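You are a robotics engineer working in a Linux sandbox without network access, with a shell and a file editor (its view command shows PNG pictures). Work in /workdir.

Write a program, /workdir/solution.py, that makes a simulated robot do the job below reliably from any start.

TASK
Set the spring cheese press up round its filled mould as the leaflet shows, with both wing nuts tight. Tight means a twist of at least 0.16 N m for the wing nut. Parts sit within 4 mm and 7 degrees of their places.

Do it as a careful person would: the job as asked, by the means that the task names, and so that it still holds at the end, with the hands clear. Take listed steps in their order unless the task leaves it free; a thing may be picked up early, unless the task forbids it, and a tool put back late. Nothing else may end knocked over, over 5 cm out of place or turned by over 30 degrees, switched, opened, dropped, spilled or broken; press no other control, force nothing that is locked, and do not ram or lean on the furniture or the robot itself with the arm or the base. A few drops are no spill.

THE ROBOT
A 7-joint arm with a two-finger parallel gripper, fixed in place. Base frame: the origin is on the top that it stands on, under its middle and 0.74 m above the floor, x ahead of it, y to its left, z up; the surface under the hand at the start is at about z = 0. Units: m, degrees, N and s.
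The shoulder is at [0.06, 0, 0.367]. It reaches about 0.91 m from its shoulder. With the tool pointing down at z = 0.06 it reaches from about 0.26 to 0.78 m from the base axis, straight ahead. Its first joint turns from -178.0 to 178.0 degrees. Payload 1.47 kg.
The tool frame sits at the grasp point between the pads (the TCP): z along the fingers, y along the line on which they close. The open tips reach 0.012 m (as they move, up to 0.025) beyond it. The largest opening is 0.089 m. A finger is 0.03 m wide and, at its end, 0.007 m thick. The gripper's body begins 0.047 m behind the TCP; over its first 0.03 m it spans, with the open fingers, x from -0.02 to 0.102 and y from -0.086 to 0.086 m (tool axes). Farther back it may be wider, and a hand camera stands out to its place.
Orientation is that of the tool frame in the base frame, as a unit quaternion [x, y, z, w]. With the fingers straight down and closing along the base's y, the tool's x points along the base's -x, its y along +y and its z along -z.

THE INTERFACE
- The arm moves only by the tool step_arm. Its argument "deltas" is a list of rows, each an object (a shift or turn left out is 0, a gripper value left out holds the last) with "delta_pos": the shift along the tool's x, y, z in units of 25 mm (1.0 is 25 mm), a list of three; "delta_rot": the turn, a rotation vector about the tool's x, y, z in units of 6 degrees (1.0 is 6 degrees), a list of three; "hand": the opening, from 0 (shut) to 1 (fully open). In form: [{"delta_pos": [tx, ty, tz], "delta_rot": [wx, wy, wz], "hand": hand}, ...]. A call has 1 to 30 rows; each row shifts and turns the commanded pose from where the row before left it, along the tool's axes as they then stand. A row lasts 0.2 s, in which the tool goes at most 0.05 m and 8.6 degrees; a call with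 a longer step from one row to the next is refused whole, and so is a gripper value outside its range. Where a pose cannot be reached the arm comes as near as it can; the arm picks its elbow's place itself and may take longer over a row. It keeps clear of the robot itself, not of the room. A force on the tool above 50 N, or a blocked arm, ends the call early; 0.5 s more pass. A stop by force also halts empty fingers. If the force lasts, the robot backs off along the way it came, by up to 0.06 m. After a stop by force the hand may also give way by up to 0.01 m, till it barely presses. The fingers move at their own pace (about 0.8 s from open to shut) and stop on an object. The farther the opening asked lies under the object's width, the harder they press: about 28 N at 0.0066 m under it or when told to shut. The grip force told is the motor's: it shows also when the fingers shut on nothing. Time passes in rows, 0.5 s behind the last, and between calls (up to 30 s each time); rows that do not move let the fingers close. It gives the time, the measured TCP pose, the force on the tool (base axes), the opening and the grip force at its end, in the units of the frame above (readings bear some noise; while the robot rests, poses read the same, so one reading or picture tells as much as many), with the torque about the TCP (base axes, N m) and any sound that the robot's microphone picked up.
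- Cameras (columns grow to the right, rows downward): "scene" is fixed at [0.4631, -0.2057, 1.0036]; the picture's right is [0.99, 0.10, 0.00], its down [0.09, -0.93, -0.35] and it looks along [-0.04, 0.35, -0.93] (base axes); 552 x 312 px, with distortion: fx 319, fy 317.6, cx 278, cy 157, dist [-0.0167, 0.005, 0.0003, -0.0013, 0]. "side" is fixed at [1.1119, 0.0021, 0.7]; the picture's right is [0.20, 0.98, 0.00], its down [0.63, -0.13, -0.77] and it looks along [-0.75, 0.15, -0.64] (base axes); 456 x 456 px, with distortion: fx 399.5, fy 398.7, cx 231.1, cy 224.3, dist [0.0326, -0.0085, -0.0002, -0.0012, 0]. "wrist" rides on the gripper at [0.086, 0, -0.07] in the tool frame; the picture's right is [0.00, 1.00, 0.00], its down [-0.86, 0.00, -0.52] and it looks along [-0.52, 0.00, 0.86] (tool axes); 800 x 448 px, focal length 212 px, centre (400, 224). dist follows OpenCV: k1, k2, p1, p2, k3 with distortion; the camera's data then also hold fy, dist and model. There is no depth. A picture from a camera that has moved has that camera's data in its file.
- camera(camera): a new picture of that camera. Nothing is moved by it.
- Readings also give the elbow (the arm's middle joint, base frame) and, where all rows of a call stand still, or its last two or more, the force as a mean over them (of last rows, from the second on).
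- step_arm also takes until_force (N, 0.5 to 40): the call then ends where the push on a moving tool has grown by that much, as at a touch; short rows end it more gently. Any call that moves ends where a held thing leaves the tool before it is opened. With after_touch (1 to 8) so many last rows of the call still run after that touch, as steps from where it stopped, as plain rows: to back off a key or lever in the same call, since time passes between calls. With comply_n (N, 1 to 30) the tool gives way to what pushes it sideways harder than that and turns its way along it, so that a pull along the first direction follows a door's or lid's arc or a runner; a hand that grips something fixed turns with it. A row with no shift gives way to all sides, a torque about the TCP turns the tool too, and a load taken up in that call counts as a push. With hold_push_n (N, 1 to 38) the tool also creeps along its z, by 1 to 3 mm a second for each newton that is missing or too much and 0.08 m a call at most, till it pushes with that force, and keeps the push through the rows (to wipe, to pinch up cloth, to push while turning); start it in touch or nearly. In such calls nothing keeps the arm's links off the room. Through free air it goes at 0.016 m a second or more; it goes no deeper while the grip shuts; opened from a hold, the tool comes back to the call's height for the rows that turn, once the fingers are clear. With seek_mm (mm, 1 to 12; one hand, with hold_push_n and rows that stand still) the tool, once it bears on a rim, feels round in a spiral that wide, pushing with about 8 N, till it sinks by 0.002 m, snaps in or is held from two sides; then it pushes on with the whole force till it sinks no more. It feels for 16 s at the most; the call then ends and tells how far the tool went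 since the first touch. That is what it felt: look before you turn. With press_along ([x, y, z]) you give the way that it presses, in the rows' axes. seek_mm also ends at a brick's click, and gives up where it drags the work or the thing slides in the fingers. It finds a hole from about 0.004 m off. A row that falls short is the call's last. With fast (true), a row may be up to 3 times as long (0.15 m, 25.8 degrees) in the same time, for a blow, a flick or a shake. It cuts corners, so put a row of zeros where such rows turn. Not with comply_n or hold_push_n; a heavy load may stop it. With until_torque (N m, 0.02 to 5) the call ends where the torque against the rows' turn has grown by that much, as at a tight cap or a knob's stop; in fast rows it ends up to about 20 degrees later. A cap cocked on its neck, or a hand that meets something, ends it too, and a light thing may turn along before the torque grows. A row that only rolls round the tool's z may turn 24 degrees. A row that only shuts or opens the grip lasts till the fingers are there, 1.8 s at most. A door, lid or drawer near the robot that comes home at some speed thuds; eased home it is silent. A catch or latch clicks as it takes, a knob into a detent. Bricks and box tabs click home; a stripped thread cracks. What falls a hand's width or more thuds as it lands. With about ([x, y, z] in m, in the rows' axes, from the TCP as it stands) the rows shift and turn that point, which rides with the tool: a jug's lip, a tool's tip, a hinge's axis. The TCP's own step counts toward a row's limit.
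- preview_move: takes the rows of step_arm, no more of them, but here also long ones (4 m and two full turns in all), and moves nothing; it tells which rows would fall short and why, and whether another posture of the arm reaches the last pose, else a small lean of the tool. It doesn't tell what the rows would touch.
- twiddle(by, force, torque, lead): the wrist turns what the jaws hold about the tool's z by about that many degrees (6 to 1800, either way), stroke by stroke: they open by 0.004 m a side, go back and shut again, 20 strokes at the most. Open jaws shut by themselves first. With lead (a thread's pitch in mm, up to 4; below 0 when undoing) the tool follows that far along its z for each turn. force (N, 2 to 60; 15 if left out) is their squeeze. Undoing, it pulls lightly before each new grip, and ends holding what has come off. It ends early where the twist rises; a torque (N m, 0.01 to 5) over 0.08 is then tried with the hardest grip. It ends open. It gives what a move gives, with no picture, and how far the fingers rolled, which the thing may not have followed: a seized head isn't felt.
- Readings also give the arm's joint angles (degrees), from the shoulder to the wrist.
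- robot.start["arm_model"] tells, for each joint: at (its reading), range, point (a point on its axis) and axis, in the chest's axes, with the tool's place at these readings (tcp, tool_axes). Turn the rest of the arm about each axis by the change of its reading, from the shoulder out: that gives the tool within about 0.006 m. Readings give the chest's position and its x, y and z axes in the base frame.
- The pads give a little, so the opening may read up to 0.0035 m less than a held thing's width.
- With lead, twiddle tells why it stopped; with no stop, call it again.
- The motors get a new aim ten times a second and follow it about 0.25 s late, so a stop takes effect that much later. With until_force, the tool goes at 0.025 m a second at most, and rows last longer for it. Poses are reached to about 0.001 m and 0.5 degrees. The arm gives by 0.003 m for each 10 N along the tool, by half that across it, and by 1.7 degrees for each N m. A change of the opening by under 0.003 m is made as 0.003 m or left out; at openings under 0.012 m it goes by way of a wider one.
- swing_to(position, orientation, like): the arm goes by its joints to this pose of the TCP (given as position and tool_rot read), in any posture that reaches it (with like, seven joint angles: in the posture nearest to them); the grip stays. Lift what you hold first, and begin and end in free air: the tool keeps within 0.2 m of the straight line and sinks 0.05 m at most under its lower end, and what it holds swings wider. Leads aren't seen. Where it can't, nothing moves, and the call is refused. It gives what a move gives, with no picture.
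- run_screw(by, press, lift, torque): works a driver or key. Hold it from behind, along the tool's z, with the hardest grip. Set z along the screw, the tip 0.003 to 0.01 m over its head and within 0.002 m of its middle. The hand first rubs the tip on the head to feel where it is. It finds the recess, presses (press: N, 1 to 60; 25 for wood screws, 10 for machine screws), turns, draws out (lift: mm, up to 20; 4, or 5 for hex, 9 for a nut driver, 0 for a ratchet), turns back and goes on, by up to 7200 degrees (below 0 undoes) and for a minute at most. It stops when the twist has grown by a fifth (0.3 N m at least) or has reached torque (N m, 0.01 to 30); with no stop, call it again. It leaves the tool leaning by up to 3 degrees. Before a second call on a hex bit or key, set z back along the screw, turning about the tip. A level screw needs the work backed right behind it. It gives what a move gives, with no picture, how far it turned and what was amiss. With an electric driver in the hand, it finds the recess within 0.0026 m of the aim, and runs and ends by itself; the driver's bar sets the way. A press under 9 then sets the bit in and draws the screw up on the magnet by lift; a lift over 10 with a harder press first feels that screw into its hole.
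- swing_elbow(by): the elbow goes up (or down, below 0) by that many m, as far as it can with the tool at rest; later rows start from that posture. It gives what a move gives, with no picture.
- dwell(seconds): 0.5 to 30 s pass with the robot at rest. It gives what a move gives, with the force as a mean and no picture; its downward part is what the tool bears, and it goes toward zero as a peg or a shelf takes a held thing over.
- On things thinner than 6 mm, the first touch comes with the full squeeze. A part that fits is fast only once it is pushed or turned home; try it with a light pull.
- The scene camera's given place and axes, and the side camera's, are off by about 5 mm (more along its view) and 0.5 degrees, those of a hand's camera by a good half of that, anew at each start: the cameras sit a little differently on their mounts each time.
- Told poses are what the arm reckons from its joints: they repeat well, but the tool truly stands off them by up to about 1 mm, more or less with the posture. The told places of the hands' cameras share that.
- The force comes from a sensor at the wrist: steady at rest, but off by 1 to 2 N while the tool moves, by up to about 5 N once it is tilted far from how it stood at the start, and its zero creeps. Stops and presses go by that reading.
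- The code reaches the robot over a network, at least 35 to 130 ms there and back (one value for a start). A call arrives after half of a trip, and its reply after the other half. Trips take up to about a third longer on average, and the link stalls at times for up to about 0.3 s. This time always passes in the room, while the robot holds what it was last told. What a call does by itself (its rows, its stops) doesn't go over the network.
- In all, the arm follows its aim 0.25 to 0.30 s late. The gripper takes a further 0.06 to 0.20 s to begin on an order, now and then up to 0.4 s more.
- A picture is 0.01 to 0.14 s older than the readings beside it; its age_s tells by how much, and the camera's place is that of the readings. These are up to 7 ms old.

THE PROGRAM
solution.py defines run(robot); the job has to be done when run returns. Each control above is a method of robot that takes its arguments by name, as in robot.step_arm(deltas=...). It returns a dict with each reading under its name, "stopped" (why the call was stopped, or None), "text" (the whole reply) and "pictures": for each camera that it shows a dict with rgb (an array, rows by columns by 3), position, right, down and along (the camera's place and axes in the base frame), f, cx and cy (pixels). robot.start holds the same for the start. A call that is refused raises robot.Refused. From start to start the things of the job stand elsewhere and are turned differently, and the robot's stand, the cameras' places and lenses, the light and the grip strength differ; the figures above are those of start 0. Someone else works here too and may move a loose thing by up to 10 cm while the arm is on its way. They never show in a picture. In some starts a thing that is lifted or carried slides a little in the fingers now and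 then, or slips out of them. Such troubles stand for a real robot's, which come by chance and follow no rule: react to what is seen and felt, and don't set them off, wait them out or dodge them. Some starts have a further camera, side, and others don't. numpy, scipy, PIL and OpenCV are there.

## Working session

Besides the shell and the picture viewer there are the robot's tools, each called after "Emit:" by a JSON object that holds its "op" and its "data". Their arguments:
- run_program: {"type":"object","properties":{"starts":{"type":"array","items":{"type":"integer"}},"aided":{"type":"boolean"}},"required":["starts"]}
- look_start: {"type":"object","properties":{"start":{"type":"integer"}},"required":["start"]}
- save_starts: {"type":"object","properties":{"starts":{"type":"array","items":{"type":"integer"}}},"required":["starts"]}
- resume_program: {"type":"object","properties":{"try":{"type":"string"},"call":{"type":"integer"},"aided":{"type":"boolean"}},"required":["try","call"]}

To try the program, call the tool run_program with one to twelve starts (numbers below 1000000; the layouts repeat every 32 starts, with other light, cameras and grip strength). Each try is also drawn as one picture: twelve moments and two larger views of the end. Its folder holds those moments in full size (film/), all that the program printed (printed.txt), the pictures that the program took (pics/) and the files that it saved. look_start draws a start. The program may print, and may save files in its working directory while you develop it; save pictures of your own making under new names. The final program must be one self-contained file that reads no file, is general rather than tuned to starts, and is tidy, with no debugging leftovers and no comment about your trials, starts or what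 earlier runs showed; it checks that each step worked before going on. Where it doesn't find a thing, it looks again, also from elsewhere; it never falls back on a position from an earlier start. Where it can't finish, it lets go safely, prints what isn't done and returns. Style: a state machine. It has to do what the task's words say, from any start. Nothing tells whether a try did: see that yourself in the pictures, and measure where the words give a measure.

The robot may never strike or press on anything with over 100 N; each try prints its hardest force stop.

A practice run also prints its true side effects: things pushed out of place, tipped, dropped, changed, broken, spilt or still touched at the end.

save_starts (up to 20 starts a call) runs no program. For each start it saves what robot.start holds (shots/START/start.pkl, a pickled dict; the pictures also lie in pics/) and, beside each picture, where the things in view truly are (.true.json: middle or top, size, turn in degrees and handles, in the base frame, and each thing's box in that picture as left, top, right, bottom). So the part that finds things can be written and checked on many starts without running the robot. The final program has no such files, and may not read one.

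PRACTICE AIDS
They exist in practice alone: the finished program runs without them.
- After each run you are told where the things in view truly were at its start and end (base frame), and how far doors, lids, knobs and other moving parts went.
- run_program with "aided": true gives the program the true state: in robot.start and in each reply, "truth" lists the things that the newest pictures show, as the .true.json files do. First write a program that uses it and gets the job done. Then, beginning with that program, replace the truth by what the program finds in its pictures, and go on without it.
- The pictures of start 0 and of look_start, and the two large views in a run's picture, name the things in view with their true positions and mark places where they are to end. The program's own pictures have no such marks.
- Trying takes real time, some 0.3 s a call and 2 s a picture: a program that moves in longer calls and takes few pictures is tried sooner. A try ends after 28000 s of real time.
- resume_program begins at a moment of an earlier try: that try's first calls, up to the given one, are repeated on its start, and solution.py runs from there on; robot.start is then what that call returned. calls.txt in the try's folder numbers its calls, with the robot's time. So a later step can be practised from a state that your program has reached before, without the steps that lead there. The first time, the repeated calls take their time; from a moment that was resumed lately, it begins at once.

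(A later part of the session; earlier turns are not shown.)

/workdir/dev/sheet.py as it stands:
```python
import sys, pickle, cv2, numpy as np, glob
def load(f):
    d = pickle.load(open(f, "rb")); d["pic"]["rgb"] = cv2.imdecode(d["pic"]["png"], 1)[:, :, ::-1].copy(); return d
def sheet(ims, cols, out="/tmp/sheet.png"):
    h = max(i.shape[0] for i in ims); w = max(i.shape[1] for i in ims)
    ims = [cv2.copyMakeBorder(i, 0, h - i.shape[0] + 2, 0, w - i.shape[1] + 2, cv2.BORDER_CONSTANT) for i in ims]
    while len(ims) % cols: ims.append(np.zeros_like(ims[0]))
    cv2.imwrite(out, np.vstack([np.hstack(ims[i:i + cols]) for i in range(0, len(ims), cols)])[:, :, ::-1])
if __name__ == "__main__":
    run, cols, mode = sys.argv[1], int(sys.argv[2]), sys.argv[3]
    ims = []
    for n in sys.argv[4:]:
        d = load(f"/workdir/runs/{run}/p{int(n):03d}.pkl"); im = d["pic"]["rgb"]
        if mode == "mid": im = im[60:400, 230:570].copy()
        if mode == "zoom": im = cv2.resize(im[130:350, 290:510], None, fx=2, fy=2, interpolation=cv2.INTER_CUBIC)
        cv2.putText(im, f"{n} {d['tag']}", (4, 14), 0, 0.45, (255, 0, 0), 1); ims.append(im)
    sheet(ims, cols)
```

```bash
cd /workdir && cat src/c3_eyes.py && cat src/c1_shapes.py
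```

```text
# ---------------------------------------------------------------- finding things

def table_grid(views, reach, cell):
    """Points of the table, up to a reach beyond the places of the views."""
    places = np.array([view.camera.p[:2] for view in views])
    x, y = np.meshgrid(*(np.arange(low - reach, high + reach, cell) for low, high in zip(places.min(0), places.max(0))))
    return np.dstack([x, y, 0 * x])


def learn_table_colour(views, calibration):
    """The table is the large thing in view with the coolest colour."""
    warmth, light = np.array([view.warmth for view in views]), np.array([view.light for view in views])
    counts, levels = np.histogram(warmth[light > 3.7], np.arange(-0.5, 0.3, 0.01))
    counts = ndimage.gaussian_filter1d(counts.astype(float), 1.5)
    peaks = (counts == ndimage.maximum_filter1d(counts, 5)) & (counts > 0.15 * counts.max())
    calibration.warmth = levels[np.argmax(peaks)] + 0.005
    calibration.light = np.median(light[np.abs(warmth - calibration.warmth) < 0.05])


def learn_mount(views, calibration):
    """Finds how the camera sits on its mount.

    The open fingers give its shift. Its turn is that by which the table's grain lies alike in all views."""
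    rows = np.vstack([np.c_[view.told.R, np.eye(3)] for view in views] + [0.2 * np.eye(6)[3:]])
    to_tool = np.concatenate([view.tool.p - view.told.p for view in views] + [np.zeros(3)])
    told, calibration.offset = np.linalg.lstsq(rows, to_tool, rcond=None)[0].reshape(2, 3)
    seen = np.median([view.camera.inverse()(FingerFit(view).solve(12000).pose.p) for view in views], axis=0)

    def mount(turn):
        return Pose(told - rot(turn) @ seen, rot(turn))

    cell, turn = 1.5 * MM, np.zeros(3)
    calibration.mount = mount(turn)
    grid = table_grid(views, 0.35, cell)
    for pyramid in (1, 0):
        tops = []
        for view in views:
            pixels, eye = view.project(grid), view.camera.p
            table = cv2.erode((blur(view.warmth, 1.3) < calibration.warmth + 0.1).astype(np.float32), np.ones((5, 5)))
            near = np.linalg.norm(grid - eye, axis=2) < 1.7 * eye[2]
            good = ((sample(table, pixels) > 0.99) & near).astype(np.float32)
            light = sample(view.light, pixels) * good
            fine, coarse = (blur(light, sigma) / (blur(good, sigma) + 1e-4) for sigma in (1, 4))
            tops.append(((128 + 127 * np.tanh(15 * (fine - coarse) * good)).astype(np.uint8),
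                         cv2.erode(good.astype(np.uint8), np.ones((25, 25)))))
        matches = []
        for i, j in zip(*np.tril_indices(len(views), -1)):
            spots = cv2.goodFeaturesToTrack(tops[i][0], 60, 0.02, 15, mask=tops[i][1] & tops[j][1], blockSize=15)
            if spots is not None:
                others, found, _ = cv2.calcOpticalFlowPyrLK(tops[i][0], tops[j][0], spots, None,
                                                            winSize=(31, 31), maxLevel=pyramid)
                matches.append([(view, view.project(grid[0, 0] + np.insert(cells[found > 0], 2, 0, axis=1) * cell))
                                for view, cells in ((views[i], spots), (views[j], others))])

        def misses(turn):
            calibration.mount = mount(turn)
            offsets = [(a.on_table(in_a) - b.on_table(in_b))[:, :2].ravel() for (a, in_a), (b, in_b) in matches]
            return np.concatenate(offsets + [turn * 0.1]) / MM

        turn = optimize.least_squares(misses, turn, loss="cauchy", f_scale=0.7, x_scale=MM).x
        calibration.mount = mount(turn)


class Chart:
    """The table from above, put together from several views."""
    CELL = 3 * MM

    def __init__(self, views):
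        self.views, self.grid = views, table_grid(views, 0.65, self.CELL)
        self.shown, self.bare = self.through(0)

    def through(self, height):
        """The cells that are in view at a height, and those through which the bare table is seen."""
        shown = self.weights(height, []) > 0
        return shown.any(0).astype(np.float32), (self.layers(height, View.bare) * shown).max(0)

    def layers(self, height, image_of):
        return np.array([sample(image_of(view), view.project(self.grid + UP * height)) for view in self.views])

    def weights(self, height, things):
        """How well each view shows each cell."""
        slants = np.array([np.linalg.norm(self.grid - view.camera.p, axis=2) / view.camera.p[2] for view in self.views])
        return (self.layers(height, lambda view: view.open_table(things)) > 0.9) * ramp(slants, 2.6, 1.3)

    def gaps(self, solids):
        return np.array([gaps(solids, row) for row in self.grid])

    def peaks(self, scores, count, span):
        rows, columns = np.nonzero((scores == ndimage.maximum_filter(scores, span)) & (scores > 0))
        order = np.argsort(-scores[rows, columns])[:count]
        return list(zip(rows[order], columns[order]))

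    def footprints(self, kind, solids):
        """Likely poses of a large part, with their scores: the table is covered under it and bare round it."""
        size = np.arange(-90, 91) * self.CELL
        cells = np.dstack([*np.meshgrid(size, size), np.zeros((len(size), len(size)))])
        bare = np.maximum(self.bare, self.through({LEAFLET: 0, FOLLOWER: SHOULDER}.get(kind, kind.height - 2 * MM))[1])
        covered = self.shown * (1 - bare)

        def share(image, zone):
            return cv2.filter2D(image, -1, zone / zone.sum(), borderType=cv2.BORDER_CONSTANT)

        best, yaws = np.zeros((2, *bare.shape))
        for yaw in [0] if kind.is_round else range(0, 360 if kind is LEAFLET else 180, 4):
            gap = gaps(Part(kind, Pose(np.zeros(3), spin(yaw))).solids()[:1], cells - UP)
            inside, band = (gap < -2 * MM) & (gap > -0.04), (gap > 4 * MM) & (gap < 0.016)
            if kind is LEAFLET:    # only its front and one of its corners need show
                depth, along = cells @ level(yaw + 90) + kind.width / 2, cells @ level(yaw)
                corners = [share(bare, band & (depth > 0) & (depth < 0.04) & (side * along > 0)) *
                           share(covered, inside & (depth < 0.04) & (side * along > kind.length / 2 - 0.03))
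                           for side in (-1, 1)]
                front = share(covered, inside & (depth < 0.04)) * share(bare, band & (depth < 0))
                scores = (front * np.maximum(*corners)) ** 2
            else:
                scores = share(covered, inside) * share(bare, band)
            best, yaws = np.maximum(best, scores), np.where(scores > best, yaw, yaws)
        best *= self.gaps(solids) > 0.01
        return [(best[cell], [resting(kind, self.grid[cell], tipped(yaws[cell], lean)) for lean in kind.leans])
                for cell in self.peaks(best, 6, 21)]

    def cue(self, kind, view):
        """Where a view shows a spot like a small part: brass for a nut, dark for a collar, sparkling for a spring."""
        dark = ramp(surroundings(view.light) - view.light, 0.15, 0.5)
        grey = ramp(view.warmth - surroundings(view.warmth), 0.03, 0.14)
        return blur(view.likeness(kind) * {NUT: 1, COLLAR: dark, SPRING: grey * (1 - dark)}[kind], 1)

    def spots(self, kind, solids, things):
        """Likely places of a small part, with their scores and the poses that it may have there."""
        height = min(kind.height, kind.width) / 2
        weights = self.weights(height, things)
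        cue = (self.layers(height, lambda view: self.cue(kind, view)) * weights).sum(0) / (weights.sum(0) + 0.5)
        scores = 1.7 * (blur(cue, 1.5) - blur(cue, 6)) * (blur(self.bare, 10) > 0.5) * (self.gaps(solids) > 4 * MM)
        return [(scores[cell], ways_to_rest(kind, self.grid[cell])) for cell in self.peaks(scores, 6, 9)]


class Eyes:
    """Finds the parts in pictures and notes their poses in the world."""
    LEAST_MERIT = {BASE: 0.3, LEAFLET: 0.14, DISH: 0.18, MOULD: 0.28, FOLLOWER: 0.28, BAR: 0.35,
                   SPRING: 0.12, COLLAR: 0.25, NUT: 0.25}
    LEAST_QUALITY = {BASE: 0.17, DISH: 0.27, MOULD: 0.27, FOLLOWER: 0.25, BAR: 0.5,
                     SPRING: 0.17, COLLAR: 0.2, NUT: 0.17}
    LEAST_ON_PRESS = (0.4, 0.27)    # for the large parts, and for those on a rod

    def __init__(self, arm, world):
        self.arm, self.world, self.calibration = arm, world, Calibration()
        self.strictness = 1.0    # is lowered while the search goes badly

    def look(self):
        return View(self.arm.picture(), self.arm.pose, self.arm.width, self.calibration)

    def placed(self, but=()):
        return [part for part in self.world.known() + [self.world.leaflet] if part.pose is not None and part not in but]

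    def things(self, but=()):
        return [(part.pose, SHAPES[part.kind]) for part in self.placed(but)]

    def fit(self, part, prior, views, shift, turn, lift=0.3 * MM, tries=600):
        """Fits a resting part that may be off its prior pose by a shift, a turn round the upright, and a lift."""
        turn = 0 if part.kind.is_round and prior.lean < 20 else turn
        lean = np.degrees(lift / max(part.kind.length, 0.06))
        frame, spread = Pose(prior(UP * part.kind.height / 2)), (shift, shift, lift, lean, lean, turn)
        return best_fit(part.kind, prior, frame, spread, views, self.things([part]), tries)

    def candidates(self, part, chart):
        """Poses that a part may have on the table, the likeliest first."""
        others = self.placed([part] + self.world.steps * (part is self.world.base))
        solids = [STAND_PLATE] + self.world.backdrop() + [solid for other in others for solid in other.solids()]
        large = part.kind.width > 0.025
        places = chart.footprints(part.kind, solids) if large else chart.spots(part.kind, solids, self.things())
        found = []
        for score, priors in places:
            fits = [self.fit(part, prior, chart.views, *((8 * MM, 3) if large else (4 * MM, 15))) for prior in priors]
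            fit = max(fits, key=lambda fit: fit.quality)
            if gaps(solids, Part(part.kind, fit.pose).middle) > 5 * MM:
                found.append((score * fit.quality, fit.pose))
        trace("  CANDIDATES", part.kind.name, [round(float(merit), 2) for merit, _ in found])
        least = self.LEAST_MERIT[part.kind] * self.strictness
        return [pose for merit, pose in sorted(found, key=lambda entry: -entry[0]) if merit > least]

    def get_bearings(self, views):
        """Learns the camera and finds the base and the leaflet. Returns the chart of the views."""
        learn_table_colour(views, self.calibration)
        learn_mount(views, self.calibration)
        trace("  MOUNT", self.calibration.mount.p * 1e3, np.degrees(rotvec(self.calibration.mount.R)), self.calibration.warmth, self.calibration.light)
        world, chart = self.world, Chart(views)
        for part in (world.base, world.leaflet):
            for pose in self.candidates(part, chart)[:1]:
                turned = part.kind is BASE and part.pose is not None and abs(wrap(pose.yaw - part.pose.yaw)) > 90
                world.place(part, pose @ Pose(np.zeros(3), spin(180 * turned)))
        return chart

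    def search(self, views):
        """Finds the loose parts, the large ones first, and the bare spots between them."""
        world = self.world
        loose = [part for part in world.steps if not part.fitted]
        for part in loose:
            part.pose = None
        chart = self.get_bearings(views)
        for kind in (BAR, FOLLOWER, DISH, MOULD, NUT, COLLAR, SPRING):
            parts = [part for part in loose if part.kind is kind]
            poses = self.candidates(parts[0], chart) if parts else []
            for part in reversed(parts):    # if one of a pair is missing, it is the one that was last in the hand
                part.pose = poses[0] if poses else None
                poses = [pose for pose in poses if apart(Part(kind, pose).middle, part.middle) > 0.014]
        known = chart.gaps([STAND_PLATE] + [solid for part in self.placed() for solid in part.solids()]) < 0.03
        margin = ndimage.distance_transform_edt((blur(chart.bare, 2) > 0.5) | known) * chart.CELL
        spots = np.dstack([chart.grid, margin])[::10, ::10].reshape(-1, 4)
        world.bare_spots = spots[spots[:, 3] > 0.05]
        trace("  FOUND", world)

    def accept(self, part, fit, least=None):
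        """Notes a fit's pose if the fit is good, and says whether it is."""
        trace("  FIT", part.kind.name, fit)
        good = fit.quality > (least or self.LEAST_QUALITY[part.kind])
        if good:
            self.world.place(part, fit.pose)
        return good

    def find_on_press(self, part, priors, views):
        """Whether a part is seen near one of the given poses."""
        fits = [self.fit(part, prior, views, 4 * MM, 15, 3 * MM) for prior in priors]
        return self.accept(part, max(fits, key=lambda fit: fit.quality), self.LEAST_ON_PRESS[bool(part.rod)])

    def find(self, part, view):
        """Fits a part close to where it is believed to be; it may have tipped over, or lean on something."""
        kind = part.kind
        shift, turn = {BASE: (2 * MM, 1), BAR: (5 * MM, 4)}.get(kind, (5 * MM, 10))
        if part.on_table:
            fit = self.fit(part, part.at_rest(), [view], shift, turn, tries=2000)
            if part.rod and fit.quality < 0.45:
                fit = likeliest([fit] + [self.fit(part, prior, [view], shift, 15)
                                         for prior in ways_to_rest(kind, part.middle)])
            elif kind is not BASE and fit.quality < 0.55:
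                fit = likeliest([fit] + [self.fit(part, prior, [view], shift, turn, 8 * MM)
                                         for prior in part.propped_up()])
        else:
            fit = self.fit(part, part.pose, [view], shift, turn, 2 * MM, 2000)
        if not self.accept(part, fit):
            raise Setback(f"the {kind.name} is not where it was")

    def in_hand(self, part, hold, view):
        """The held part's pose in the tool frame; it may have slid down or turned a little between the pads."""
        frame = Pose(view.tool(UP * 0.015), spin(heading(np.cross(UP, view.tool.R[:, 1]))))
        spread = (1.5 * MM, 0.7 * MM, 3 * MM, 1.5, 2, 1)
        if part.kind is DISH:
            spread = (2.5 * MM, 2.5 * MM, 3 * MM, 2, 2, 3)
        if part.rod:
            spread = (0.4 * MM, 0.5 * MM, 2 * MM, 0.5, 1, 8 if part.kind is NUT else 0)
        priors = [(view.tool @ hold).shifted(-UP * slid)
                  for slid in np.arange(0, part.kind.height - part.kind.tips_at, 7 * MM)]
        fit = likeliest([best_fit(part.kind, prior, frame, spread, [view], self.things([part]), 2000)
                         for prior in priors])
        trace("  HAND", part.kind.name, fit)
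        if fit.quality > self.LEAST_QUALITY[part.kind]:
            hold = view.tool.inverse() @ fit.pose
        view.in_the_way.append((view.tool @ hold, SHAPES[part.kind]))
        return hold

    def on_seat(self, part, view):
        """Whether a part is seen in its place in the press."""
        height = part.pose.p[2] if part.kind is NUT else part.kind.seat
        part.pose = Pose(self.world.seat(part).p * FLAT + UP * height, spin(part.pose.yaw))
        self.find(self.world.base, view)
        prior = Pose(self.world.seat(part).p * FLAT + UP * height, part.pose.R)
        shift, turn = 0.6 * MM if part.rod else 2.5 * MM, 20 if part.kind is NUT else 1
        fit = self.fit(part, prior, [view], shift, turn, 2 * MM, 2000)
        return self.accept(part, fit, self.LEAST_ON_PRESS[bool(part.rod)]) and self.world.seated(part)


# ---------------------------------------------------------------- shapes, as the camera sees them

ROUNDING = 0.2 * MM       # what a rounded corner takes off an outline


def line(a, b):
    """Points of an edge, each with the edge's direction: (n, 2, 3)."""
    a, b = np.array(a, float), np.array(b, float)
    length = np.linalg.norm(b - a)
    count = int(np.clip(length / (2.5 * MM), 2, 40))
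    points = a + (b - a) * ((np.arange(count) + 0.5) / count)[:, None]
    return np.stack([points, np.tile((b - a) / length, (count, 1))], 1)


def ring(radius, middle):
    angles = np.linspace(0, 2 * np.pi, int(np.clip(radius / (0.35 * MM), 14, 64)), endpoint=False)
    out = np.c_[np.cos(angles), np.sin(angles), 0 * angles]
    return np.stack([middle + radius * out, np.cross(UP, out)], 1)


class Body:
    """A convex piece of something; it hides what lies behind it."""

    def __init__(self, corners, edges=()):
        self.faces = np.unique(spatial.ConvexHull(corners).equations.round(6), axis=0)
        self.fixed_edges = list(edges)
        self.core = np.vstack([share * corners + (1 - share) * corners.mean(0) for share in (0.4, 0.7)])

    def edges(self, eye):
        return self.fixed_edges

    def hides(self, points, eye):
        height = points @ self.faces[:, :3].T + self.faces[:, 3] + 0.15 * MM
        climb = (eye - points) @ self.faces[:, :3].T
        crossing = -height / np.where(climb == 0, 1e-12, climb)
        return np.where(climb < 0, crossing, 0).max(1, initial=0) < np.where(climb >= 0, crossing, 1).min(1, initial=1)


class Drum(Body):
    """An upright cylinder with slightly rounded rims; marks are the radii of further circles on its top."""

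    def __init__(self, radius, bottom, top, at=(0, 0), marks=()):
        self.radius, self.ends = radius, np.array([(*at, bottom + ROUNDING), (*at, top - ROUNDING)], float)
        rings = [ring(radius - ROUNDING, end) for end in self.ends]
        super().__init__(np.vstack(rings)[::2, 0], rings + [ring(mark, self.ends[1]) for mark in marks])

    def edges(self, eye):
        toward = (eye - self.ends[0]) * FLAT
        turn = np.degrees(np.arccos(min(1, self.radius / np.linalg.norm(toward))))
        return self.fixed_edges + [line(*(self.ends + self.radius * level(heading(toward) + side * turn)))
                                   for side in (-1, 1)]


class Cup(Drum):
    """A drum with a wall 3 mm thick and an open top."""

    def __init__(self, kind):
        self.inner = kind.width / 2 - 3 * MM
        super().__init__(kind.width / 2, 0, kind.height, marks=[self.inner])

    def hides(self, points, eye):
        at_rim = points + (eye - points) * (self.ends[1, 2] - points[:, 2:]) / (eye[2] - points[:, 2:])
        in_sight = np.maximum(np.hypot(*points.T[:2]), np.hypot(*at_rim.T[:2])) < self.inner
        return super().hides(points, eye) & ~in_sight


class Coil(Drum):
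    """The spring: a drum from afar; from near by, the sides of that drum and the wire of its two end turns."""
    WIRE = 0.8 * MM

    def __init__(self):
        super().__init__(SPRING.width / 2 - 0.3 * MM, 0.3 * MM, SPRING.height - 0.3 * MM)
        turns = np.linspace(0, 7, 141)
        heights = np.interp(turns, [0, 1, 6, 7], [self.WIRE, 3 * MM, SPRING.height - 3 * MM, SPRING.height - self.WIRE])
        wire = np.array([(SPRING.width / 2 - self.WIRE) * level(360 * turn) + UP * z
                         for turn, z in zip(turns, heights)])
        along = np.gradient(wire, axis=0)
        self.wire = np.stack([wire, along / np.linalg.norm(along, axis=1, keepdims=True)], 1)[np.abs(turns - 3.5) > 2.5]
        self.faces[:, 3] += 2 * MM    # one sees into the coil

    def edges(self, eye):
        if np.linalg.norm(eye) > 0.22:
            return super().edges(eye)
        points, along = self.wire.transpose(1, 0, 2)
        across = np.cross(along, eye - points)
        across *= self.WIRE / np.linalg.norm(across, axis=1, keepdims=True)
        return super().edges(eye)[-2:] + [np.stack([points + side * across, along], 1) for side in (-1, 1)]


def prism(outline, thickness, marks=()):
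    """An outline in x and z, drawn out along y."""
    sides = [np.insert(np.array(outline, float), 1, side * thickness / 2, axis=1) for side in (-1, 1)]
    edges = [line(a, b) for side in sides for a, b in zip(side, np.roll(side, 1, 0))]
    return Body(np.vstack(sides), edges + [line(a, b) for a, b in zip(*sides)] + list(marks))


def block(kind, rounding, marks=()):
    corners = [(x * (kind.length / 2 - rounding), z * (kind.height - rounding))
               for x, z in ((-1, 0), (1, 0), (1, 1), (-1, 1))]
    return prism(corners, kind.width - 2 * rounding, marks)


def leaflet_face():
    corners = np.array([(x * LEAFLET.length / 2, up * LEAFLET_RUN - LEAFLET.width / 2, up * LEAFLET.height)
                        for x, up in ((-1, 0), (1, 0), (1, 1), (-1, 1))])
    face = Body(np.vstack([corners, corners + [0, 2 * MM, 0]]),
                [line(a, b) for a, b in zip(corners, np.roll(corners, 1, 0))])
    face.core = np.vstack([line(*(corners[:2] + (corners[3] - corners[0]) * up))[2:-2:4, 0]
                           for up in np.arange(0.1, 1, 0.2)])
    return face


WING = np.array([(8, 2), (14, 4.5), (21, 16), (19, 21), (12, 20), (7, 12)]) * MM
RODS = [Drum(ROD_RADIUS, 0.042, ROD_TOP - 0.5 * MM, (side * ROD_AT, 0)) for side in (-1, 1)]
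SHAPES = {
    BASE: [block(BASE, 2 * ROUNDING)] + RODS,
    LEAFLET: [leaflet_face()],
    DISH: [Cup(DISH)],
    MOULD: [Cup(MOULD)],
    FOLLOWER: [Drum(FOLLOWER.width / 2, 0, SHOULDER), Drum(KNOB_RADIUS, SHOULDER, FOLLOWER.height)],
    BAR: [block(BAR, ROUNDING / 2, [ring(4.6 * MM, [side * ROD_AT, 0, BAR.height]) for side in (-1, 1)])],
    SPRING: [Coil()],
    COLLAR: [Drum(COLLAR.width / 2, 0, COLLAR.height, marks=[4.6 * MM])],
    NUT: [Drum(NUT.width / 2, 0, SHOULDER, marks=[4.3 * MM])] + [prism(WING * [side, 1], 4 * MM) for side in (-1, 1)],
}


def box(x, y, z):
    return Body(np.array([(a, b, c) for a in x for b in y for c in z]))


STAND_BODIES = [box((-0.135, 0.140), (-0.130, 0.220), (0.065, 0.105)), Drum(0.11, 0, 0.07),
                Drum(0.07, 0.1, 0.4, (0.06, 0)), Drum(0.035, 0.1, 1, (-0.09, 0.17))]


def finger_outline():
    """The outline of the fully open fingers, in the tool frame."""
    edges = (((15, 48, 11.2), (15, 51, 11.2)), ((15, 52.15, 10), (15, 52.15, -4)),
             ((11, 45.26, 12.5), (-11, 45.26, 12.5)), ((-16, 45.26, 10), (-16, 45.26, -16)))
    return np.vstack([line(*(np.array(edge) * [MM, side * MM, MM])) for edge in edges for side in (-1, 1)])


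def hand_bodies(opening):
    """The gripper, in the tool frame."""
    tip, pad, bodies = tip_reach(opening), opening / 2, [box((-0.025, 0.022), (-0.05, 0.05), (-0.13, -0.044))]
    for side in (-1, 1):
        bodies.append(box((-0.0155, 0.0155), (side * pad, side * (pad + 0.008)), (tip - 0.06, tip + 0.5 * MM)))
        linkage = ((pad, tip - 0.016), (pad + 0.012, tip - 0.016), (pad + 0.024, tip - 0.044), (pad, tip - 0.06))
        knuckle = ((pad, tip - 0.042), (pad + 0.024, tip - 0.040), (0.063 + 0.31 * opening, -0.064), (0.02, -0.064))
        bodies += [Body(np.array([(x, side * y, z) for x in (-0.016, 0.016) for y, z in part]))
                   for part in (linkage, knuckle)]
    return bodies


def hidden(points, eye, things):
    """Which points lie behind one of the things, given as (pose, bodies)."""
    behind = np.zeros(len(points), bool)
    for pose, bodies in things:
        inward = pose.inverse()
        for body in bodies:
            behind |= body.hides(inward(points), inward(eye))
    return behind
```

```bash
cd /workdir && cat src/a_geo.py
```

```text
"""Sets a spring cheese press up round its mould and tightens both wing nuts.

Every part is found with the hand's camera, by fitting a model of its shape to the pictures. Grasps and arm
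postures are chosen against a model of the obstacles. A state machine (Job) works through the leaflet's steps,
checks each one, and fetches a part again if it was moved or has slipped.
"""
import itertools
from dataclasses import dataclass, field

import cv2
import numpy as np
from scipy import ndimage, optimize, spatial
from scipy.spatial.transform import Rotation

MM = 1e-3
UP = np.array([0.0, 0.0, 1.0])
FLAT = np.array([1.0, 1.0, 0.0])


class Setback(Exception):
    """A step did not work; it may be tried again."""


# ---------------------------------------------------------------- geometry

def rot(vector):
    return cv2.Rodrigues(np.asarray(vector, float))[0]


def rotvec(R):
    return Rotation.from_matrix(R).as_rotvec()


def spin(degrees):
    return rot(UP * np.radians(degrees))


def tipped(yaw, lean):
    """Axes whose x heads for yaw and whose z leans from the upright by lean."""
    return spin(yaw) @ rot([np.radians(lean), 0, 0])


def level(degrees):
    return spin(degrees)[:, 0]


def heading(vector):
    return np.degrees(np.arctan2(vector[1], vector[0]))


def wrap(degrees, period=360):
    return (degrees + period / 2) % period - period / 2


def apart(a, b):
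    return float(np.hypot(a[0] - b[0], a[1] - b[1]))


def down(yaw, tilt=0):
    """Tool axes: x heads for yaw, and the fingers lean from straight down toward x by tilt."""
    return spin(yaw) @ np.diag([1.0, -1.0, -1.0]) @ rot([0, np.radians(tilt), 0])


@dataclass
class Pose:
    p: np.ndarray
    R: np.ndarray = field(default_factory=lambda: np.eye(3))

    def __matmul__(self, other):
        return Pose(self(other.p), self.R @ other.R)

    def __call__(self, points):
        return np.asarray(points) @ self.R.T + self.p

    def inverse(self):
        return Pose(-self.p @ self.R, self.R.T)

    def shifted(self, shift):
        return Pose(self.p + shift, self.R)

    def turned(self, turn, about):
        return Pose(about + turn @ (self.p - about), turn @ self.R)

    @property
    def yaw(self):
        return heading(self.R[:, 0])

    @property
    def lean(self):
        return np.degrees(np.arccos(np.clip(self.R[2, 2], -1, 1)))


# ---------------------------------------------------------------- the press

@dataclass(frozen=True)
class Kind:
    """A part's size. Its frame lies in the middle of its underside, with z up and x along its length."""
    name: str
    length: float
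    width: float
    height: float
    held_width: float = 0    # of the place where the jaws take it
    opening: float = 0       # of the jaws on their way to it
    tips_at: float = 0       # height of the finger tips on it
    mouth: float = 0         # height at which it meets what it is fitted to
    seat: float = 0          # height of its underside in the finished press
    leans: tuple = (0,)      # with which it can rest on the table

    @property
    def is_round(self):
        return self.length == self.width

    def hull(self):
        """Points round the part's bottom, its shoulder and its top."""
        if self.is_round:
            angles = np.linspace(0, 2 * np.pi, 16, endpoint=False)
            outline = np.c_[np.cos(angles), np.sin(angles)] * self.width / 2
        else:
            outline = np.array([(x * self.length, y * self.width)
                                for x in np.linspace(-0.5, 0.5, 11) for y in (-0.5, 0.5)])
        top = outline * {FOLLOWER: 2 * KNOB_RADIUS / self.width, NUT: (1, 0.25)}.get(self, 1)
        rings = ((outline, 0), (outline, min(SHOULDER, self.height)), (top, self.height))
        return np.vstack([np.insert(points, 2, height, axis=1) for points, height in rings])


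BASE = Kind("base", 0.230, 0.144, 0.032)
DISH = Kind("drip dish", 0.108, 0.108, 0.020, 0.005, 0.024, 0.009, 0.042, 0.032)
MOULD = Kind("mould", 0.084, 0.084, 0.072, 0.084, 0.089, 0.040, 0.041, 0.035)
FOLLOWER = Kind("follower", 0.076, 0.076, 0.044, 0.034, 0.052, 0.024, 0.107, 0.081)
BAR = Kind("cross bar", 0.216, 0.030, 0.018, 0.030, 0.048, 0.005, 0.193, 0.125, (0, 90))
SPRING = Kind("spring", 0.015, 0.015, 0.028, 0.015, 0.032, 0.006, 0.193, 0.143, (0, 90))
COLLAR = Kind("collar", 0.024, 0.024, 0.009, 0.024, 0.040, 0.0015, 0.193, 0.171)
NUT = Kind("wing nut", 0.042, 0.016, 0.021, 0.016, 0.034, 0.003, 0.193, 0.188, (0, 90, 121))
LEAFLET = Kind("leaflet", 0.420, 0.193, 0.265)

ROD_AT, ROD_RADIUS, ROD_TOP = 0.088, 0.004, 0.193
PEG_AT = 0.043
PITCH = 1.25 * MM
KNOB_RADIUS = 0.017
SHOULDER = 0.012          # height of the follower's disc, and of a nut's boss
LEAFLET_RUN = 0.165


def resting(kind, spot, R):
    """The pose, with the given axes, of a part that touches the table and has its middle over a spot."""
    return Pose((spot - R[:, 2] * kind.height / 2) * FLAT - UP * (kind.hull() @ R[2]).min(), R)


def ways_to_rest(kind, spot):
    """Poses that a small part may have at a spot, in steps of 45 degrees."""
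    return [resting(kind, spot, tipped(yaw, lean)) for lean in kind.leans
            for yaw in range(0, (45 if kind.is_round else 180) if lean == 0 else (180 if kind.is_round else 360), 45)]


@dataclass(eq=False)
class Part:
    kind: Kind
    pose: Pose = None
    rod: int = 0             # -1 or 1 for a part that goes on one rod
    at_press: Pose = None    # where it last was, once it has been brought to the press
    fitted: bool = False
    tight: bool = False
    turned: float = 0        # degrees by which a nut has been run down

    @property
    def upright(self):
        return self.pose.lean < 45

    @property
    def middle(self):
        return self.pose(UP * self.kind.height / 2)

    @property
    def on_table(self):
        return self.middle[2] < max(self.kind.height, 0.02)

    def at_rest(self):
        """The nearest pose in which the part rests on the table."""
        lean = min(self.kind.leans, key=lambda lean: abs(lean - self.pose.lean))
        return resting(self.kind, self.middle, tipped(heading(self.pose.R[:, 2]) + 90 if lean else self.pose.yaw, lean))

    def propped_up(self):
        """Poses of a large part that rests on the table at one side and on something else at the other."""
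        flat, step = self.at_rest(), 45 if self.kind.is_round else 180
        return [resting(self.kind, self.middle, rot(level(flat.yaw + 90 + side) * rise / self.kind.length) @ flat.R)
                for rise in (0.02, 0.04) for side in range(0, 360, step)]

    def solids(self):
        kind, pose = self.kind, self.pose
        top = pose(kind.hull())[:, 2].max()
        if not self.upright:
            return [slab(Pose(self.middle, pose.R), kind.length + 4 * MM, kind.height + 4 * MM, top)]
        if kind is BASE:
            return [slab(pose, kind.length, kind.width, top)] + \
                [post(pose([side * ROD_AT, 0, 0]), ROD_RADIUS, ROD_TOP) for side in (-1, 1)] + \
                [post(pose([x * PEG_AT, y * PEG_AT, 0]), 0.003, 0.041) for x in (-1, 1) for y in (-1, 1)]
        if kind is FOLLOWER:
            return [post(pose.p, kind.width / 2, pose.p[2] + SHOULDER), post(pose.p, KNOB_RADIUS, top)]
        return [post(pose.p, kind.width / 2, top) if kind.is_round else slab(pose, kind.length, kind.width, top)]


# ---------------------------------------------------------------- obstacles

def post(at, radius, top):
    return at[0], at[1], 0, 0, 0, radius, top


def slab(pose, length, width, top):
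    return pose.p[0], pose.p[1], np.radians(pose.yaw), length / 2, width / 2, 0, top


STAND_PLATE = slab(Pose(np.array([0.003, 0.045, 0])), 0.266, 0.340, 0.100)
STAND_POST = post((-0.09, 0.17), 0.045, 1.0)
ARM_FOOT = post((0.06, 0), 0.065, 0.45)
LINK_OBSTACLES = (STAND_PLATE, post((-0.09, 0.17), 0.005, 1.0))    # the robot itself gives the post its berth
LAST_AZIMUTH = 85         # the forearm is clear of the post up to here


def gaps(solids, points):
    """Distance of each point from the nearest solid. A solid is a rounded box that rises from the table."""
    x, y, yaw, a, b, radius, top = np.array(solids).T
    dx, dy = points[..., :1] - x, points[..., 1:2] - y
    u = np.abs(dx * np.cos(yaw) + dy * np.sin(yaw)) - a
    v = np.abs(dy * np.cos(yaw) - dx * np.sin(yaw)) - b
    beside = np.hypot(np.maximum(u, 0), np.maximum(v, 0)) + np.minimum(np.maximum(u, v), 0) - radius
    above = points[..., 2:] - top
    outside = np.hypot(np.maximum(beside, 0), np.maximum(above, 0))
    return (outside + np.minimum(np.maximum(beside, above), 0)).min(-1)


class World:
    """Where things are believed to be."""

    def __init__(self):
        self.base, self.leaflet = Part(BASE), Part(LEAFLET)
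        self.steps = [Part(kind) for kind in (DISH, MOULD, FOLLOWER, BAR)] + \
            [Part(kind, rod=rod) for kind in (SPRING, COLLAR, NUT) for rod in (1, -1)]
        self.mould, self.nuts = self.steps[1], self.steps[-2:]
        self.bare_spots = np.zeros((0, 4))    # places on the table, each with the radius that is seen to be clear

    def known(self, but=()):
        return [part for part in [self.base] + self.steps if part.pose is not None and part not in but]

    def seat(self, part):
        if part.kind is FOLLOWER and self.mould.fitted:
            return self.mould.pose @ Pose(UP * (FOLLOWER.seat - MOULD.seat))
        return self.base.pose @ Pose(np.array([part.rod * ROD_AT, 0, part.kind.seat]))

    def seated(self, part):
        """Whether a part is in its place; a nut may be anywhere on its way down the thread."""
        seat = self.seat(part)
        above, lowest = part.pose.p[2] - seat.p[2], (-13 if part.kind is NUT else -4) * MM
        return apart(part.pose.p, seat.p) < 3.3 * MM and part.pose.lean < 6 and lowest < above < 4 * MM

    def place(self, part, pose):
        """Notes a part's pose; what is fitted to the base goes with it."""
        if part is self.base and part.pose is not None:
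            for other in self.steps:
                if other.fitted:
                    other.pose = pose @ part.pose.inverse() @ other.pose
        part.pose = pose

    def backdrop(self):
        """The wall behind the leaflet, and the back corners of the table with their crockery."""
        pose = self.leaflet.pose
        if pose is None:
            return []
        return [slab(pose @ Pose(np.array([0, 0.62, 0])), 3, 1, 2)] + \
            [slab(pose @ Pose(np.array([side * 0.7, 0, 0])), 0.4, 0.24, 0.2) for side in (-1, 1)]

    def room(self, balls, but=(), fixed=(STAND_PLATE, STAND_POST, ARM_FOOT)):
        """The least distance of balls (..., n, 4) from everything on the table."""
        points = balls[..., :3]
        solids = [solid for part in self.known(but) for solid in part.solids()]
        gap = gaps(solids + self.backdrop() + list(fixed), points)
        pose = self.leaflet.pose
        if pose is not None:
            slope = np.array([0, -LEAFLET.height, LEAFLET_RUN]) / np.hypot(LEAFLET.height, LEAFLET_RUN)
            face = (pose.inverse()(points) + [0, LEAFLET.width / 2, 0]) @ slope
            card = gaps([slab(pose, LEAFLET.length, LEAFLET.width, LEAFLET.height)], points)
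            gap = np.minimum(gap, np.maximum(card, face))
        return (gap - balls[..., 3]).min(-1)


# ---------------------------------------------------------------- the robot's shape

FULL_OPENING = 0.089
PAD_HALF = 0.015


def tip_reach(opening):
    return np.interp(opening, [0, 0.022, 0.045, 0.067, 0.089], [0.0242, 0.025, 0.0233, 0.019, 0.012])


def finger_balls(opening):
    tip, pad = tip_reach(opening), opening / 2
    rows = [(0.0115, pad + 0.0035, tip - 0.0035, 0.0035), (0.010, pad + 0.005, tip - 0.015, 0.005),
            (0.009, pad + 0.007, tip - 0.030, 0.007), (0.007, pad + 0.011, tip - 0.046, 0.011),
            (0.006, pad + 0.026, tip - 0.061, 0.013), (0.006, 0.046 + 0.31 * opening, -0.068, 0.014)]
    return np.array([(i * x, side * y, z, r) for x, y, z, r in rows for i in (-1, 0, 1) for side in (-1, 1)])


PALM_BALLS = np.array(
    [(x, y, -0.055, 0.008) for x in (-0.013, 0, 0.013) for y in np.linspace(-0.042, 0.042, 7)] +
    [(0, y, z, r) for y in (-0.026, 0, 0.026) for z, r in ((-0.078, 0.028), (-0.100, 0.031))] +
    [(0, y, -0.128, 0.039) for y in (-0.015, 0.015)] +
    [(0, 0, z, 0.046) for z in np.linspace(-0.16, -0.26, 5)] +
    [(-0.040, y, z, 0.018) for y in (-0.010, 0.010) for z in (-0.098, -0.122)] +
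    [(0.086, 0, -0.072, 0.021), (0.066, 0, -0.092, 0.011), (0.048, 0, -0.108, 0.011),
     (0, 0.048, -0.162, 0.014)])


def carried(balls, pose):
    return np.c_[pose(balls[:, :3]), balls[:, 3]]


class Kinematics:
    """The arm's chain of joints; angles are in radians."""
    TURN_SCALE = 0.3

    def __init__(self, start):
        model, chest = start["arm_model"], np.array(start["chest position"])
        self.at, self.limits = np.radians(model["at"]), np.radians(model["range"])
        self.points = np.array(model["point"]) + chest
        self.axes = np.array(model["axis"]) / np.linalg.norm(model["axis"], axis=1)[:, None]
        self.tool = Pose(np.array(model["tcp"]) + chest,
                         Rotation.from_matrix(np.transpose(model["tool_axes"])).as_matrix())
        self.shoulder = self.points[1]

    def azimuth(self, point):
        return heading(point - self.shoulder)

    def around(self, azimuth, radius, height):
        return self.shoulder * FLAT + radius * level(azimuth) + UP * height

    def chain(self, q):
        link, points, axes = Pose(np.zeros(3)), [], []
        for point, axis, change in zip(self.points, self.axes, q - self.at):
            points.append(link(point))
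            axes.append(link.R @ axis)
            turn = rot(axis * change)
            link = link @ Pose(point - turn @ point, turn)
        return link @ self.tool, np.array(points), np.array(axes)

    def forward(self, q):
        return self.chain(q)[0]

    def link_balls(self, q):
        _, points, axes = self.chain(q)
        elbow, wrist = points[3], points[5]
        balls = [(*(wrist - axes[4] * back), 0.055) for back in (0.06, 0.12, 0.18, 0.24, 0.30)]
        balls += [(*(wrist + axes[5] * side - axes[4] * back), 0.05) for side in (-0.05, 0, 0.05) for back in (0, 0.06)]
        return np.array(balls + [(*elbow, 0.085)])

    def toward(self, q, pose, weights=1.0):
        """One least-motion step toward a pose: new joints, the error before it, and the Jacobian."""
        now, points, axes = self.chain(q)
        error = np.r_[pose.p - now.p, self.TURN_SCALE * rotvec(pose.R @ now.R.T)]
        J = np.vstack([np.cross(axes, now.p - points).T, self.TURN_SCALE * axes.T]) * weights
        step = weights * (J.T @ np.linalg.solve(J @ J.T + 2e-5 * np.eye(6), error))
        step *= min(1, 0.4 / (np.abs(step).max() + 1e-9))
        low, high = np.minimum(self.limits[:, 0] + 0.06, q), np.maximum(self.limits[:, 1] - 0.06, q)
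        return np.clip(q + step, low, high), np.linalg.norm(error), J

    def solve(self, pose, elbow=0):
        """Joints that reach the pose with the third joint at elbow degrees, or None."""
        azimuth = self.azimuth(pose.p)
        roll = wrap(azimuth - heading(np.cross(UP, pose.R[:, 1])))
        q = np.radians(np.clip([azimuth - 0.8 * elbow, 25, elbow, 115, 0, 40, roll], -170, 170))
        for _ in range(40):
            q, error, _ = self.toward(q, pose, np.array([1, 1, 0, 1, 0.5, 1, 1]))
            if error < 0.3 * MM:
                return q
        return None

    def glide(self, q, shift):
        """Joints after a straight shift as the robot makes it (None if out of reach), and how freely it goes."""
        start, freedom = self.forward(q), 1.0
        for part in np.linspace(0, 1, 2 + int(np.linalg.norm(shift) / 0.02)):
            for _ in range(3):
                q, error, J = self.toward(q, start.shifted(shift * part))
            if error > MM:
                return None, 0
            freedom = min(freedom, np.linalg.svd(J, compute_uv=False)[-1])
        return q, freedom

    def stand_upper_arm(self, q):
        """A posture near q in which the upper arm is upright and the tool points down."""
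        return np.array([np.radians(self.azimuth(self.forward(q).p)) - q[2], 0, q[2], q[3], 0, np.pi - q[3], q[6]])
```

```bash
cd /workdir && cat src/b_arm.py && cat dev/h.py && cat dev/par2.sh && grep -n "cal_" dev/b20.py
```

```text
# ---------------------------------------------------------------- moving

class Arm:
    """The robot's controls, in terms of poses in the base frame."""

    def __init__(self, robot):
        self.robot, self.kin = robot, Kinematics(robot.start)
        self.read(robot.start)
        self.aim = self.pose

    def read(self, reply):
        self.pose = Pose(np.array(reply["position"], float), Rotation.from_quat(reply["tool_rot"]).as_matrix())
        self.q = np.radians(reply["joint angles"])
        self.force, self.torque = np.array(reply["wrist_force"]), np.array(reply["torque"])
        self.width, self.stopped = reply["width"], reply["stopped"]

    def follow(self, poses, **options):
        """Goes through the poses, one a row. Returns whether it got to the last one."""
        for first in range(0, len(poses), 30):
            rows = []
            for pose in poses[first:first + 30]:
                step, self.aim = self.aim.inverse() @ pose, pose
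                rows.append({"delta_pos": (step.p / 0.025).tolist(),
                             "delta_rot": (np.degrees(rotvec(step.R)) / 6).tolist()})
            self.read(self.robot.step_arm(deltas=rows, **options))
            if self.stopped or "hold_push_n" in options:
                self.aim = self.pose
            if self.stopped:
                return False
        return np.linalg.norm(self.pose.p - self.aim.p) < 4 * MM

    def move(self, goal, pace=0.03, **options):
        """Goes straight to a pose, by pace metres a row at the most."""
        start, turn = self.aim, rotvec(goal.R @ self.aim.R.T)
        count = int(max(np.linalg.norm(goal.p - start.p) / pace, np.degrees(np.linalg.norm(turn)) / 6)) + 1
        parts = np.arange(1, count + 1) / count
        return self.follow([Pose(start.p + (goal.p - start.p) * t, rot(turn * t) @ start.R) for t in parts], **options)

    def shift(self, shift, pace=0.03, **options):
        return self.move(self.aim.shifted(shift), pace, **options)

    def twist(self, degrees, about, pace=22, **options):
        """Turns clockwise round the upright line through a point."""
        count = int(abs(degrees) / pace) + 1
        parts = np.arange(1, count + 1) / count
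        return self.follow([self.aim.turned(spin(-degrees * t), about) for t in parts], **options)

    def swing(self, q, goal=None):
        """Goes by the joints to a posture, in legs short enough to stay on the direct way."""
        start = self.q
        legs = int(np.abs(q - start)[:6].max() / np.radians(45)) + 1
        for leg in range(1, legs + 1):
            posture = start + (q - start) * leg / legs
            pose = goal if goal is not None and leg == legs else self.kin.forward(posture)
            self.read(self.robot.swing_to(position=pose.p.tolist(), like=np.degrees(posture).tolist(),
                                          orientation=Rotation.from_matrix(pose.R).as_quat().tolist()))
            self.aim = self.pose if self.stopped else pose
            if self.stopped:
                raise Setback(self.stopped)

    def set_jaws(self, opening):
        self.read(self.robot.step_arm(deltas=[{"hand": float(np.clip(opening / FULL_OPENING, 0, 1))}]))

    def rest(self):
        self.read(self.robot.dwell(seconds=0.5))

    def picture(self):
        return self.robot.camera(camera="wrist")["pictures"]["wrist"]


# ---------------------------------------------------------------- planning

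@dataclass
class Option:
    """A pose that the hand might take, and the way to it."""
    pose: Pose
    opening: float
    cost: float = 0.0
    width: float = 0.0       # of the part between the jaws
    give: float = 0.0        # by which they may shut further on it
    rise: float = 0.10       # the hand comes down to the pose from this far above it
    above: np.ndarray = None  # the joints up there

    def grips(self, width):
        """Whether jaws that have shut to this width are on the part."""
        return self.width - self.give - 4 * MM < width < self.width + 4 * MM


def pinch(yaw, tilt, point, width, most_rise):
    """The tool pose for a grip over a point, with the lowest corner of the finger tips at the point's height.

    Tilted tips slope up from that corner; over the point they are no more than most_rise higher."""
    slope = np.sin(np.radians(abs(tilt)))
    inset = min(PAD_HALF, most_rise / max(slope, 1e-6))
    R = down(yaw, tilt)
    tips = point + UP * inset * slope + R[:, 0] * np.sign(tilt) * (PAD_HALF - inset)
    return Pose(tips - R[:, 2] * tip_reach(width), R)


class Planner:
    TILTS = (0, -10, 10, -20, 20, -30, 30, 38, -40, 46, -50, 55)
    LEAST_ROOM, GOOD_ROOM = 3 * MM, 20 * MM

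    def __init__(self, kin, world):
        self.kin, self.world = kin, world
        self.random = np.random.default_rng(0)
        self.variety = 0         # by which costs are blurred, and narrower ways allowed

    def grasps(self, part):
        """Ways to take a part from the table."""
        kind, pose, options = part.kind, part.pose, []

        def add(yaw, tilt, point, width, opening, most_rise, cost=0.0, give=0.0):
            tool, cost = pinch(yaw, tilt, point, width, most_rise), cost + abs(tilt) / 10
            options.append(Option(tool, opening, cost, width, give))
            if opening > width + 0.012:
                options.append(Option(tool, width + 0.009, cost + 2, width, give))

        for tilt in self.TILTS:
            if not part.upright:
                axis = heading(pose.R[:, 2])
                for yaw in (axis, axis + 180):
                    if kind is not BAR:
                        add(yaw, tilt, pose(UP * 0.016) * FLAT, kind.length, kind.length + 0.016, 2 * MM)
                    between_wings = NUT.height - SHOULDER if kind is NUT else 0
                    add(yaw + 90, tilt, part.middle * FLAT, kind.height, kind.height + 0.018, 6 * MM,
                        1 + abs(tilt) / 10, between_wings)
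                continue
            for yaw in range(0, 360, 15) if kind.is_round else (pose.yaw, pose.yaw + 180):
                places = [(0, 0)]
                if kind is DISH:
                    places = [(side * (DISH.width / 2 - 1.5 * MM) * level(yaw + 90), 0) for side in (-1, 1)]
                if kind is BAR:
                    places = [(along * pose.R[:, 0], abs(along) / 0.015) for along in (0, -0.03, 0.03, -0.055, 0.055)]
                for aside, cost in places:
                    add(yaw, tilt, pose.p + UP * kind.tips_at + aside, kind.held_width, kind.opening,
                        min(5 * MM, kind.height / 4), cost)
        return options

    def righting_grasps(self, part):
        """Ways to take a lying part so that a tilt of the hand stands it up; the fingers leave its underside free."""
        kind, axis = part.kind, part.pose.R[:, 2]
        if kind is BAR:
            edge = part.middle + UP * 5 * MM
            return [Option(pinch(part.pose.yaw + turn, 0, edge, kind.height, 0), kind.height + 0.018, width=kind.height)
                    for turn in (0, 180)]
        options = []
        for tilt in (0,) if kind is NUT else (-20, -25):
            R = down(heading(axis), tilt)
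            tips = part.pose(UP * 0.022) * FLAT + UP * PAD_HALF * np.sin(np.radians(-tilt))
            tool = Pose(tips - R[:, 2] * tip_reach(kind.length), R)
            options.append(Option(tool, kind.length + 0.012, width=kind.length))
        return options

    def placings(self, part, hold, seat, yaws):
        """Ways to bring a held part to a seat; hold is its pose in the tool frame."""
        kind = part.kind
        rise = max(kind.mouth, ROD_TOP if kind in (DISH, MOULD) else 0) + 0.03 - kind.seat
        opening = min(kind.held_width + 0.012, FULL_OPENING)
        return [Option((seat @ hold.inverse()).turned(spin(yaw), seat.p), opening, rise=rise) for yaw in yaws]

    def rank(self, options, part=None, but=()):
        """Drops options that bring the hand too near to something, and sorts the rest by cost."""
        fingers = np.array([carried(finger_balls(option.opening), option.pose) for option in options])
        palms = np.array([carried(PALM_BALLS, option.pose) for option in options])
        over_table = (palms[..., 2] - palms[..., 3]).min(-1)
        room = np.minimum(self.world.room(fingers, [part, *but]),
                          np.minimum(self.world.room(palms, but) - 3 * MM, over_table))
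        for option, gap in zip(options, room):
            option.cost += max(0, self.GOOD_ROOM - gap) / (4 * MM) + self.variety * self.random.random()
        return sorted((option for option, gap in zip(options, room) if gap > self.LEAST_ROOM),
                      key=lambda option: option.cost)

    def posture(self, option):
        """Finds the arm's posture for an option. Returns its added cost, which is infinite if there is none."""
        least = np.inf
        for elbow in (0, 60, -60) if np.linalg.norm(option.pose(-0.247 * UP) - self.kin.shoulder) < 0.725 else ():
            q = self.kin.solve(option.pose, elbow) if least > 2.5 else None
            if q is None:
                continue
            above, freedom = self.kin.glide(q, UP * option.rise)
            if freedom < (0.06 if q[3] > np.pi / 2 else 0.025):
                continue
            links = np.array([self.kin.link_balls(q), self.kin.link_balls(above)])
            room = min(self.world.room(links, fixed=LINK_OBSTACLES).min(), (links[..., 2] - links[..., 3]).min())
            berth = (gaps([STAND_POST], links[:, -1, :3]) - links[:, -1, 3]).min()
            roll = max(abs(q[6]), abs(above[6])) / np.radians(160)
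            cost = abs(elbow) / 40 + 0.1 / freedom + 2 * roll ** 4 + max(0, 4 - berth / 0.01)
            if room > 0.012 and berth > 0 and cost < least:
                option.above, least = above, cost
        return least

    def best(self, options, part=None, but=(), suits=lambda option: True):
        chosen, least = None, np.inf
        for option in self.rank(options, part, but) if options else ():
            if option.cost + 1 > least:
                break
            extra = self.posture(option)
            if option.cost + extra < least and suits(option):
                chosen, least = option, option.cost + extra
        return chosen

    def room_along(self, postures, balls, but):
        """The least room that the hand (balls, in the tool frame) and the arm have on a way through joint space."""
        hands, links = [], []
        for a, b in zip(postures, postures[1:]):
            for t in np.linspace(0, 1, 2 + int(np.abs(b - a).max() / np.radians(2))):
                hands.append(carried(balls, self.kin.forward(a + (b - a) * t)))
                links.append(self.kin.link_balls(a + (b - a) * t))
        hands, links = np.array(hands), np.array(links)
        over_table = min((group[..., 2] - group[..., 3]).min() for group in (hands, links))
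        return min(self.world.room(hands, but).min(), self.world.room(links, but, LINK_OBSTACLES).min(), over_table)

    def route(self, q, goal, balls, but):
        """The lowest clear way from one posture to another: the rise at its start and end, and the postures between."""
        kin = self.kin
        ends = [kin.forward(q), kin.forward(goal)]
        routes = []
        for height in (0, 0.14, 0.20, 0.26, 0.30, 0.34):
            rises = [max(0, height - end.p[2]) for end in ends]
            (first, _), (last, _) = kin.glide(q, UP * rises[0]), kin.glide(goal, UP * rises[1])
            if first is None or last is None:
                continue
            lofts, outward = [], []
            for end, posture in zip(ends, (first, last)):
                azimuth = min(kin.azimuth(end.p), LAST_AZIMUTH)
                yaw = heading(np.cross(UP, end.R[:, 1]))
                lofts.append(kin.solve(Pose(kin.around(azimuth, 0.42, 0.36), down(yaw))))
                if apart(end.p, kin.shoulder) < 0.28:
                    outward.append(kin.glide(posture, level(azimuth) * 0.14)[0])
            for middle in ([], lofts, outward):
                if all(posture is not None for posture in middle):
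                    room = self.room_along([first, *middle, last], balls, but)
                    routes.append((room, rises, middle + [last]))
                    if room > 0.025:
                        return routes[-1][1:]
        if routes and max(route[0] for route in routes) > max(1, 8 - 3 * self.variety) * MM:
            return max(routes, key=lambda route: route[0])[1:]
        raise Setback("there is no clear way for the arm")
import sys, glob, pickle, time, json, os; sys.path.insert(0, "/workdir/dev")
src = "".join(open(f"/workdir/src/{n}.py").read() for n in ("a_geo", "b_arm", "c1_shapes", "c2_view", "c3_eyes"))
exec(compile(src, "src", "exec"))
x = open("/workdir/src/x_debug.py").read(); exec(x[x.index("_NAMES = "):x.index("_job_init")])
from sheet import load, sheet
np.set_printoptions(precision=2, suppress=True, linewidth=200)
def trace(*a): pass
KINDS = {k.name: k for k in SHAPES}
def pic(run, n, mount):
    d = load(f"/workdir/runs/{run}/p{n:03d}.pkl"); v = View(d["pic"], Pose(*d["belief"]["tool"]), d["width"], mount); v.rgb = d["pic"]["rgb"]; v.d = d; v.n = n
    return v
def mount_of(run):
    f = f"/workdir/dev/mount_{run}.npy"
    if not os.path.exists(f):
        m = Calibration(); V = [pic(run, n, m) for n in range(1, 7)]; learn_table_colour(V, m); learn_mount(V, m); np.save(f, np.r_[m.mount.p, rotvec(m.mount.R), m.warmth, m.light])
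    a = np.load(f); return Calibration(Pose(a[:3], rot(a[3:6])), a[6], a[7])
def world_of(v):
    w = World(); P = [w.base, w.leaflet] + w.steps; b = v.d["belief"]
    for p, (pose, fitted) in zip(P, b["parts"]): p.pose, p.fitted = pose and Pose(*pose), fitted
    return w, (P[b["part"]] if b["part"] is not None else None), b["hold"] and Pose(*b["hold"])
def overlay(v, items, things=(), zoom=3, half=75, at=None):
    c = v.project(at if at is not None else items[0][1](UP * items[0][0].height / 2)); x0, y0 = int(np.clip(c[0] - half, 0, 800 - 2 * half)), int(np.clip(c[1] - half, 0, 448 - 2 * half))
    im = cv2.resize(v.rgb[y0:y0 + 2 * half, x0:x0 + 2 * half], None, fx=zoom, fy=zoom, interpolation=cv2.INTER_CUBIC)
    for kind, pose, *col in items:
        for u in v.project(pose(v.edges(kind, pose, [t for t in things if t[1] is not SHAPES[kind] or np.linalg.norm(t[0].p - pose.p) > 0.02])[:, 0])):
            cv2.circle(im, tuple(np.round(((u - [x0, y0] + 0.5) * zoom - 0.5) * 16).astype(int)), 14, col[0] if col else (255, 0, 0), -1, cv2.LINE_AA, 4)
    return im
RUNS = ["016_start1", "016_start6", "016_start10"] + [f"018_start{s}" for s in (2, 3, 5, 7, 8, 9, 12, 21)]
def truths(V):
    seen = []
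    for v in V:
        for t in v.d["truth"]: seen[:] = [o for o in seen if not (o["name"] == t["name"] and apart(o["centre"], t["centre"]) < 0.01)] + [t]
    return [(k, true_pose(k, t)) for k in SHAPES for t in seen if t["name"] == _NAMES[k.name]]
def err(kind, a, b):
    mid = UP * kind.height / 2
    return np.r_[(a(mid) - b(mid)) * 1e3, 0 if kind.is_round else wrap(a.yaw - b.yaw, 180), np.degrees(np.arccos(np.clip(a.R[:, 2] @ b.R[:, 2], -1, 1)))]
cd /workdir/dev; export OMP_NUM_THREADS=1 OPENBLAS_NUM_THREADS=1; s=$1; shift
python3 $s 0 "$@" > /tmp/o0 2>&1 & python3 $s 1 "$@" > /tmp/o1 2>&1; wait; cat /tmp/o0 /tmp/o1
4:    f=f"/workdir/dev/cal_{run}.pkl"
```

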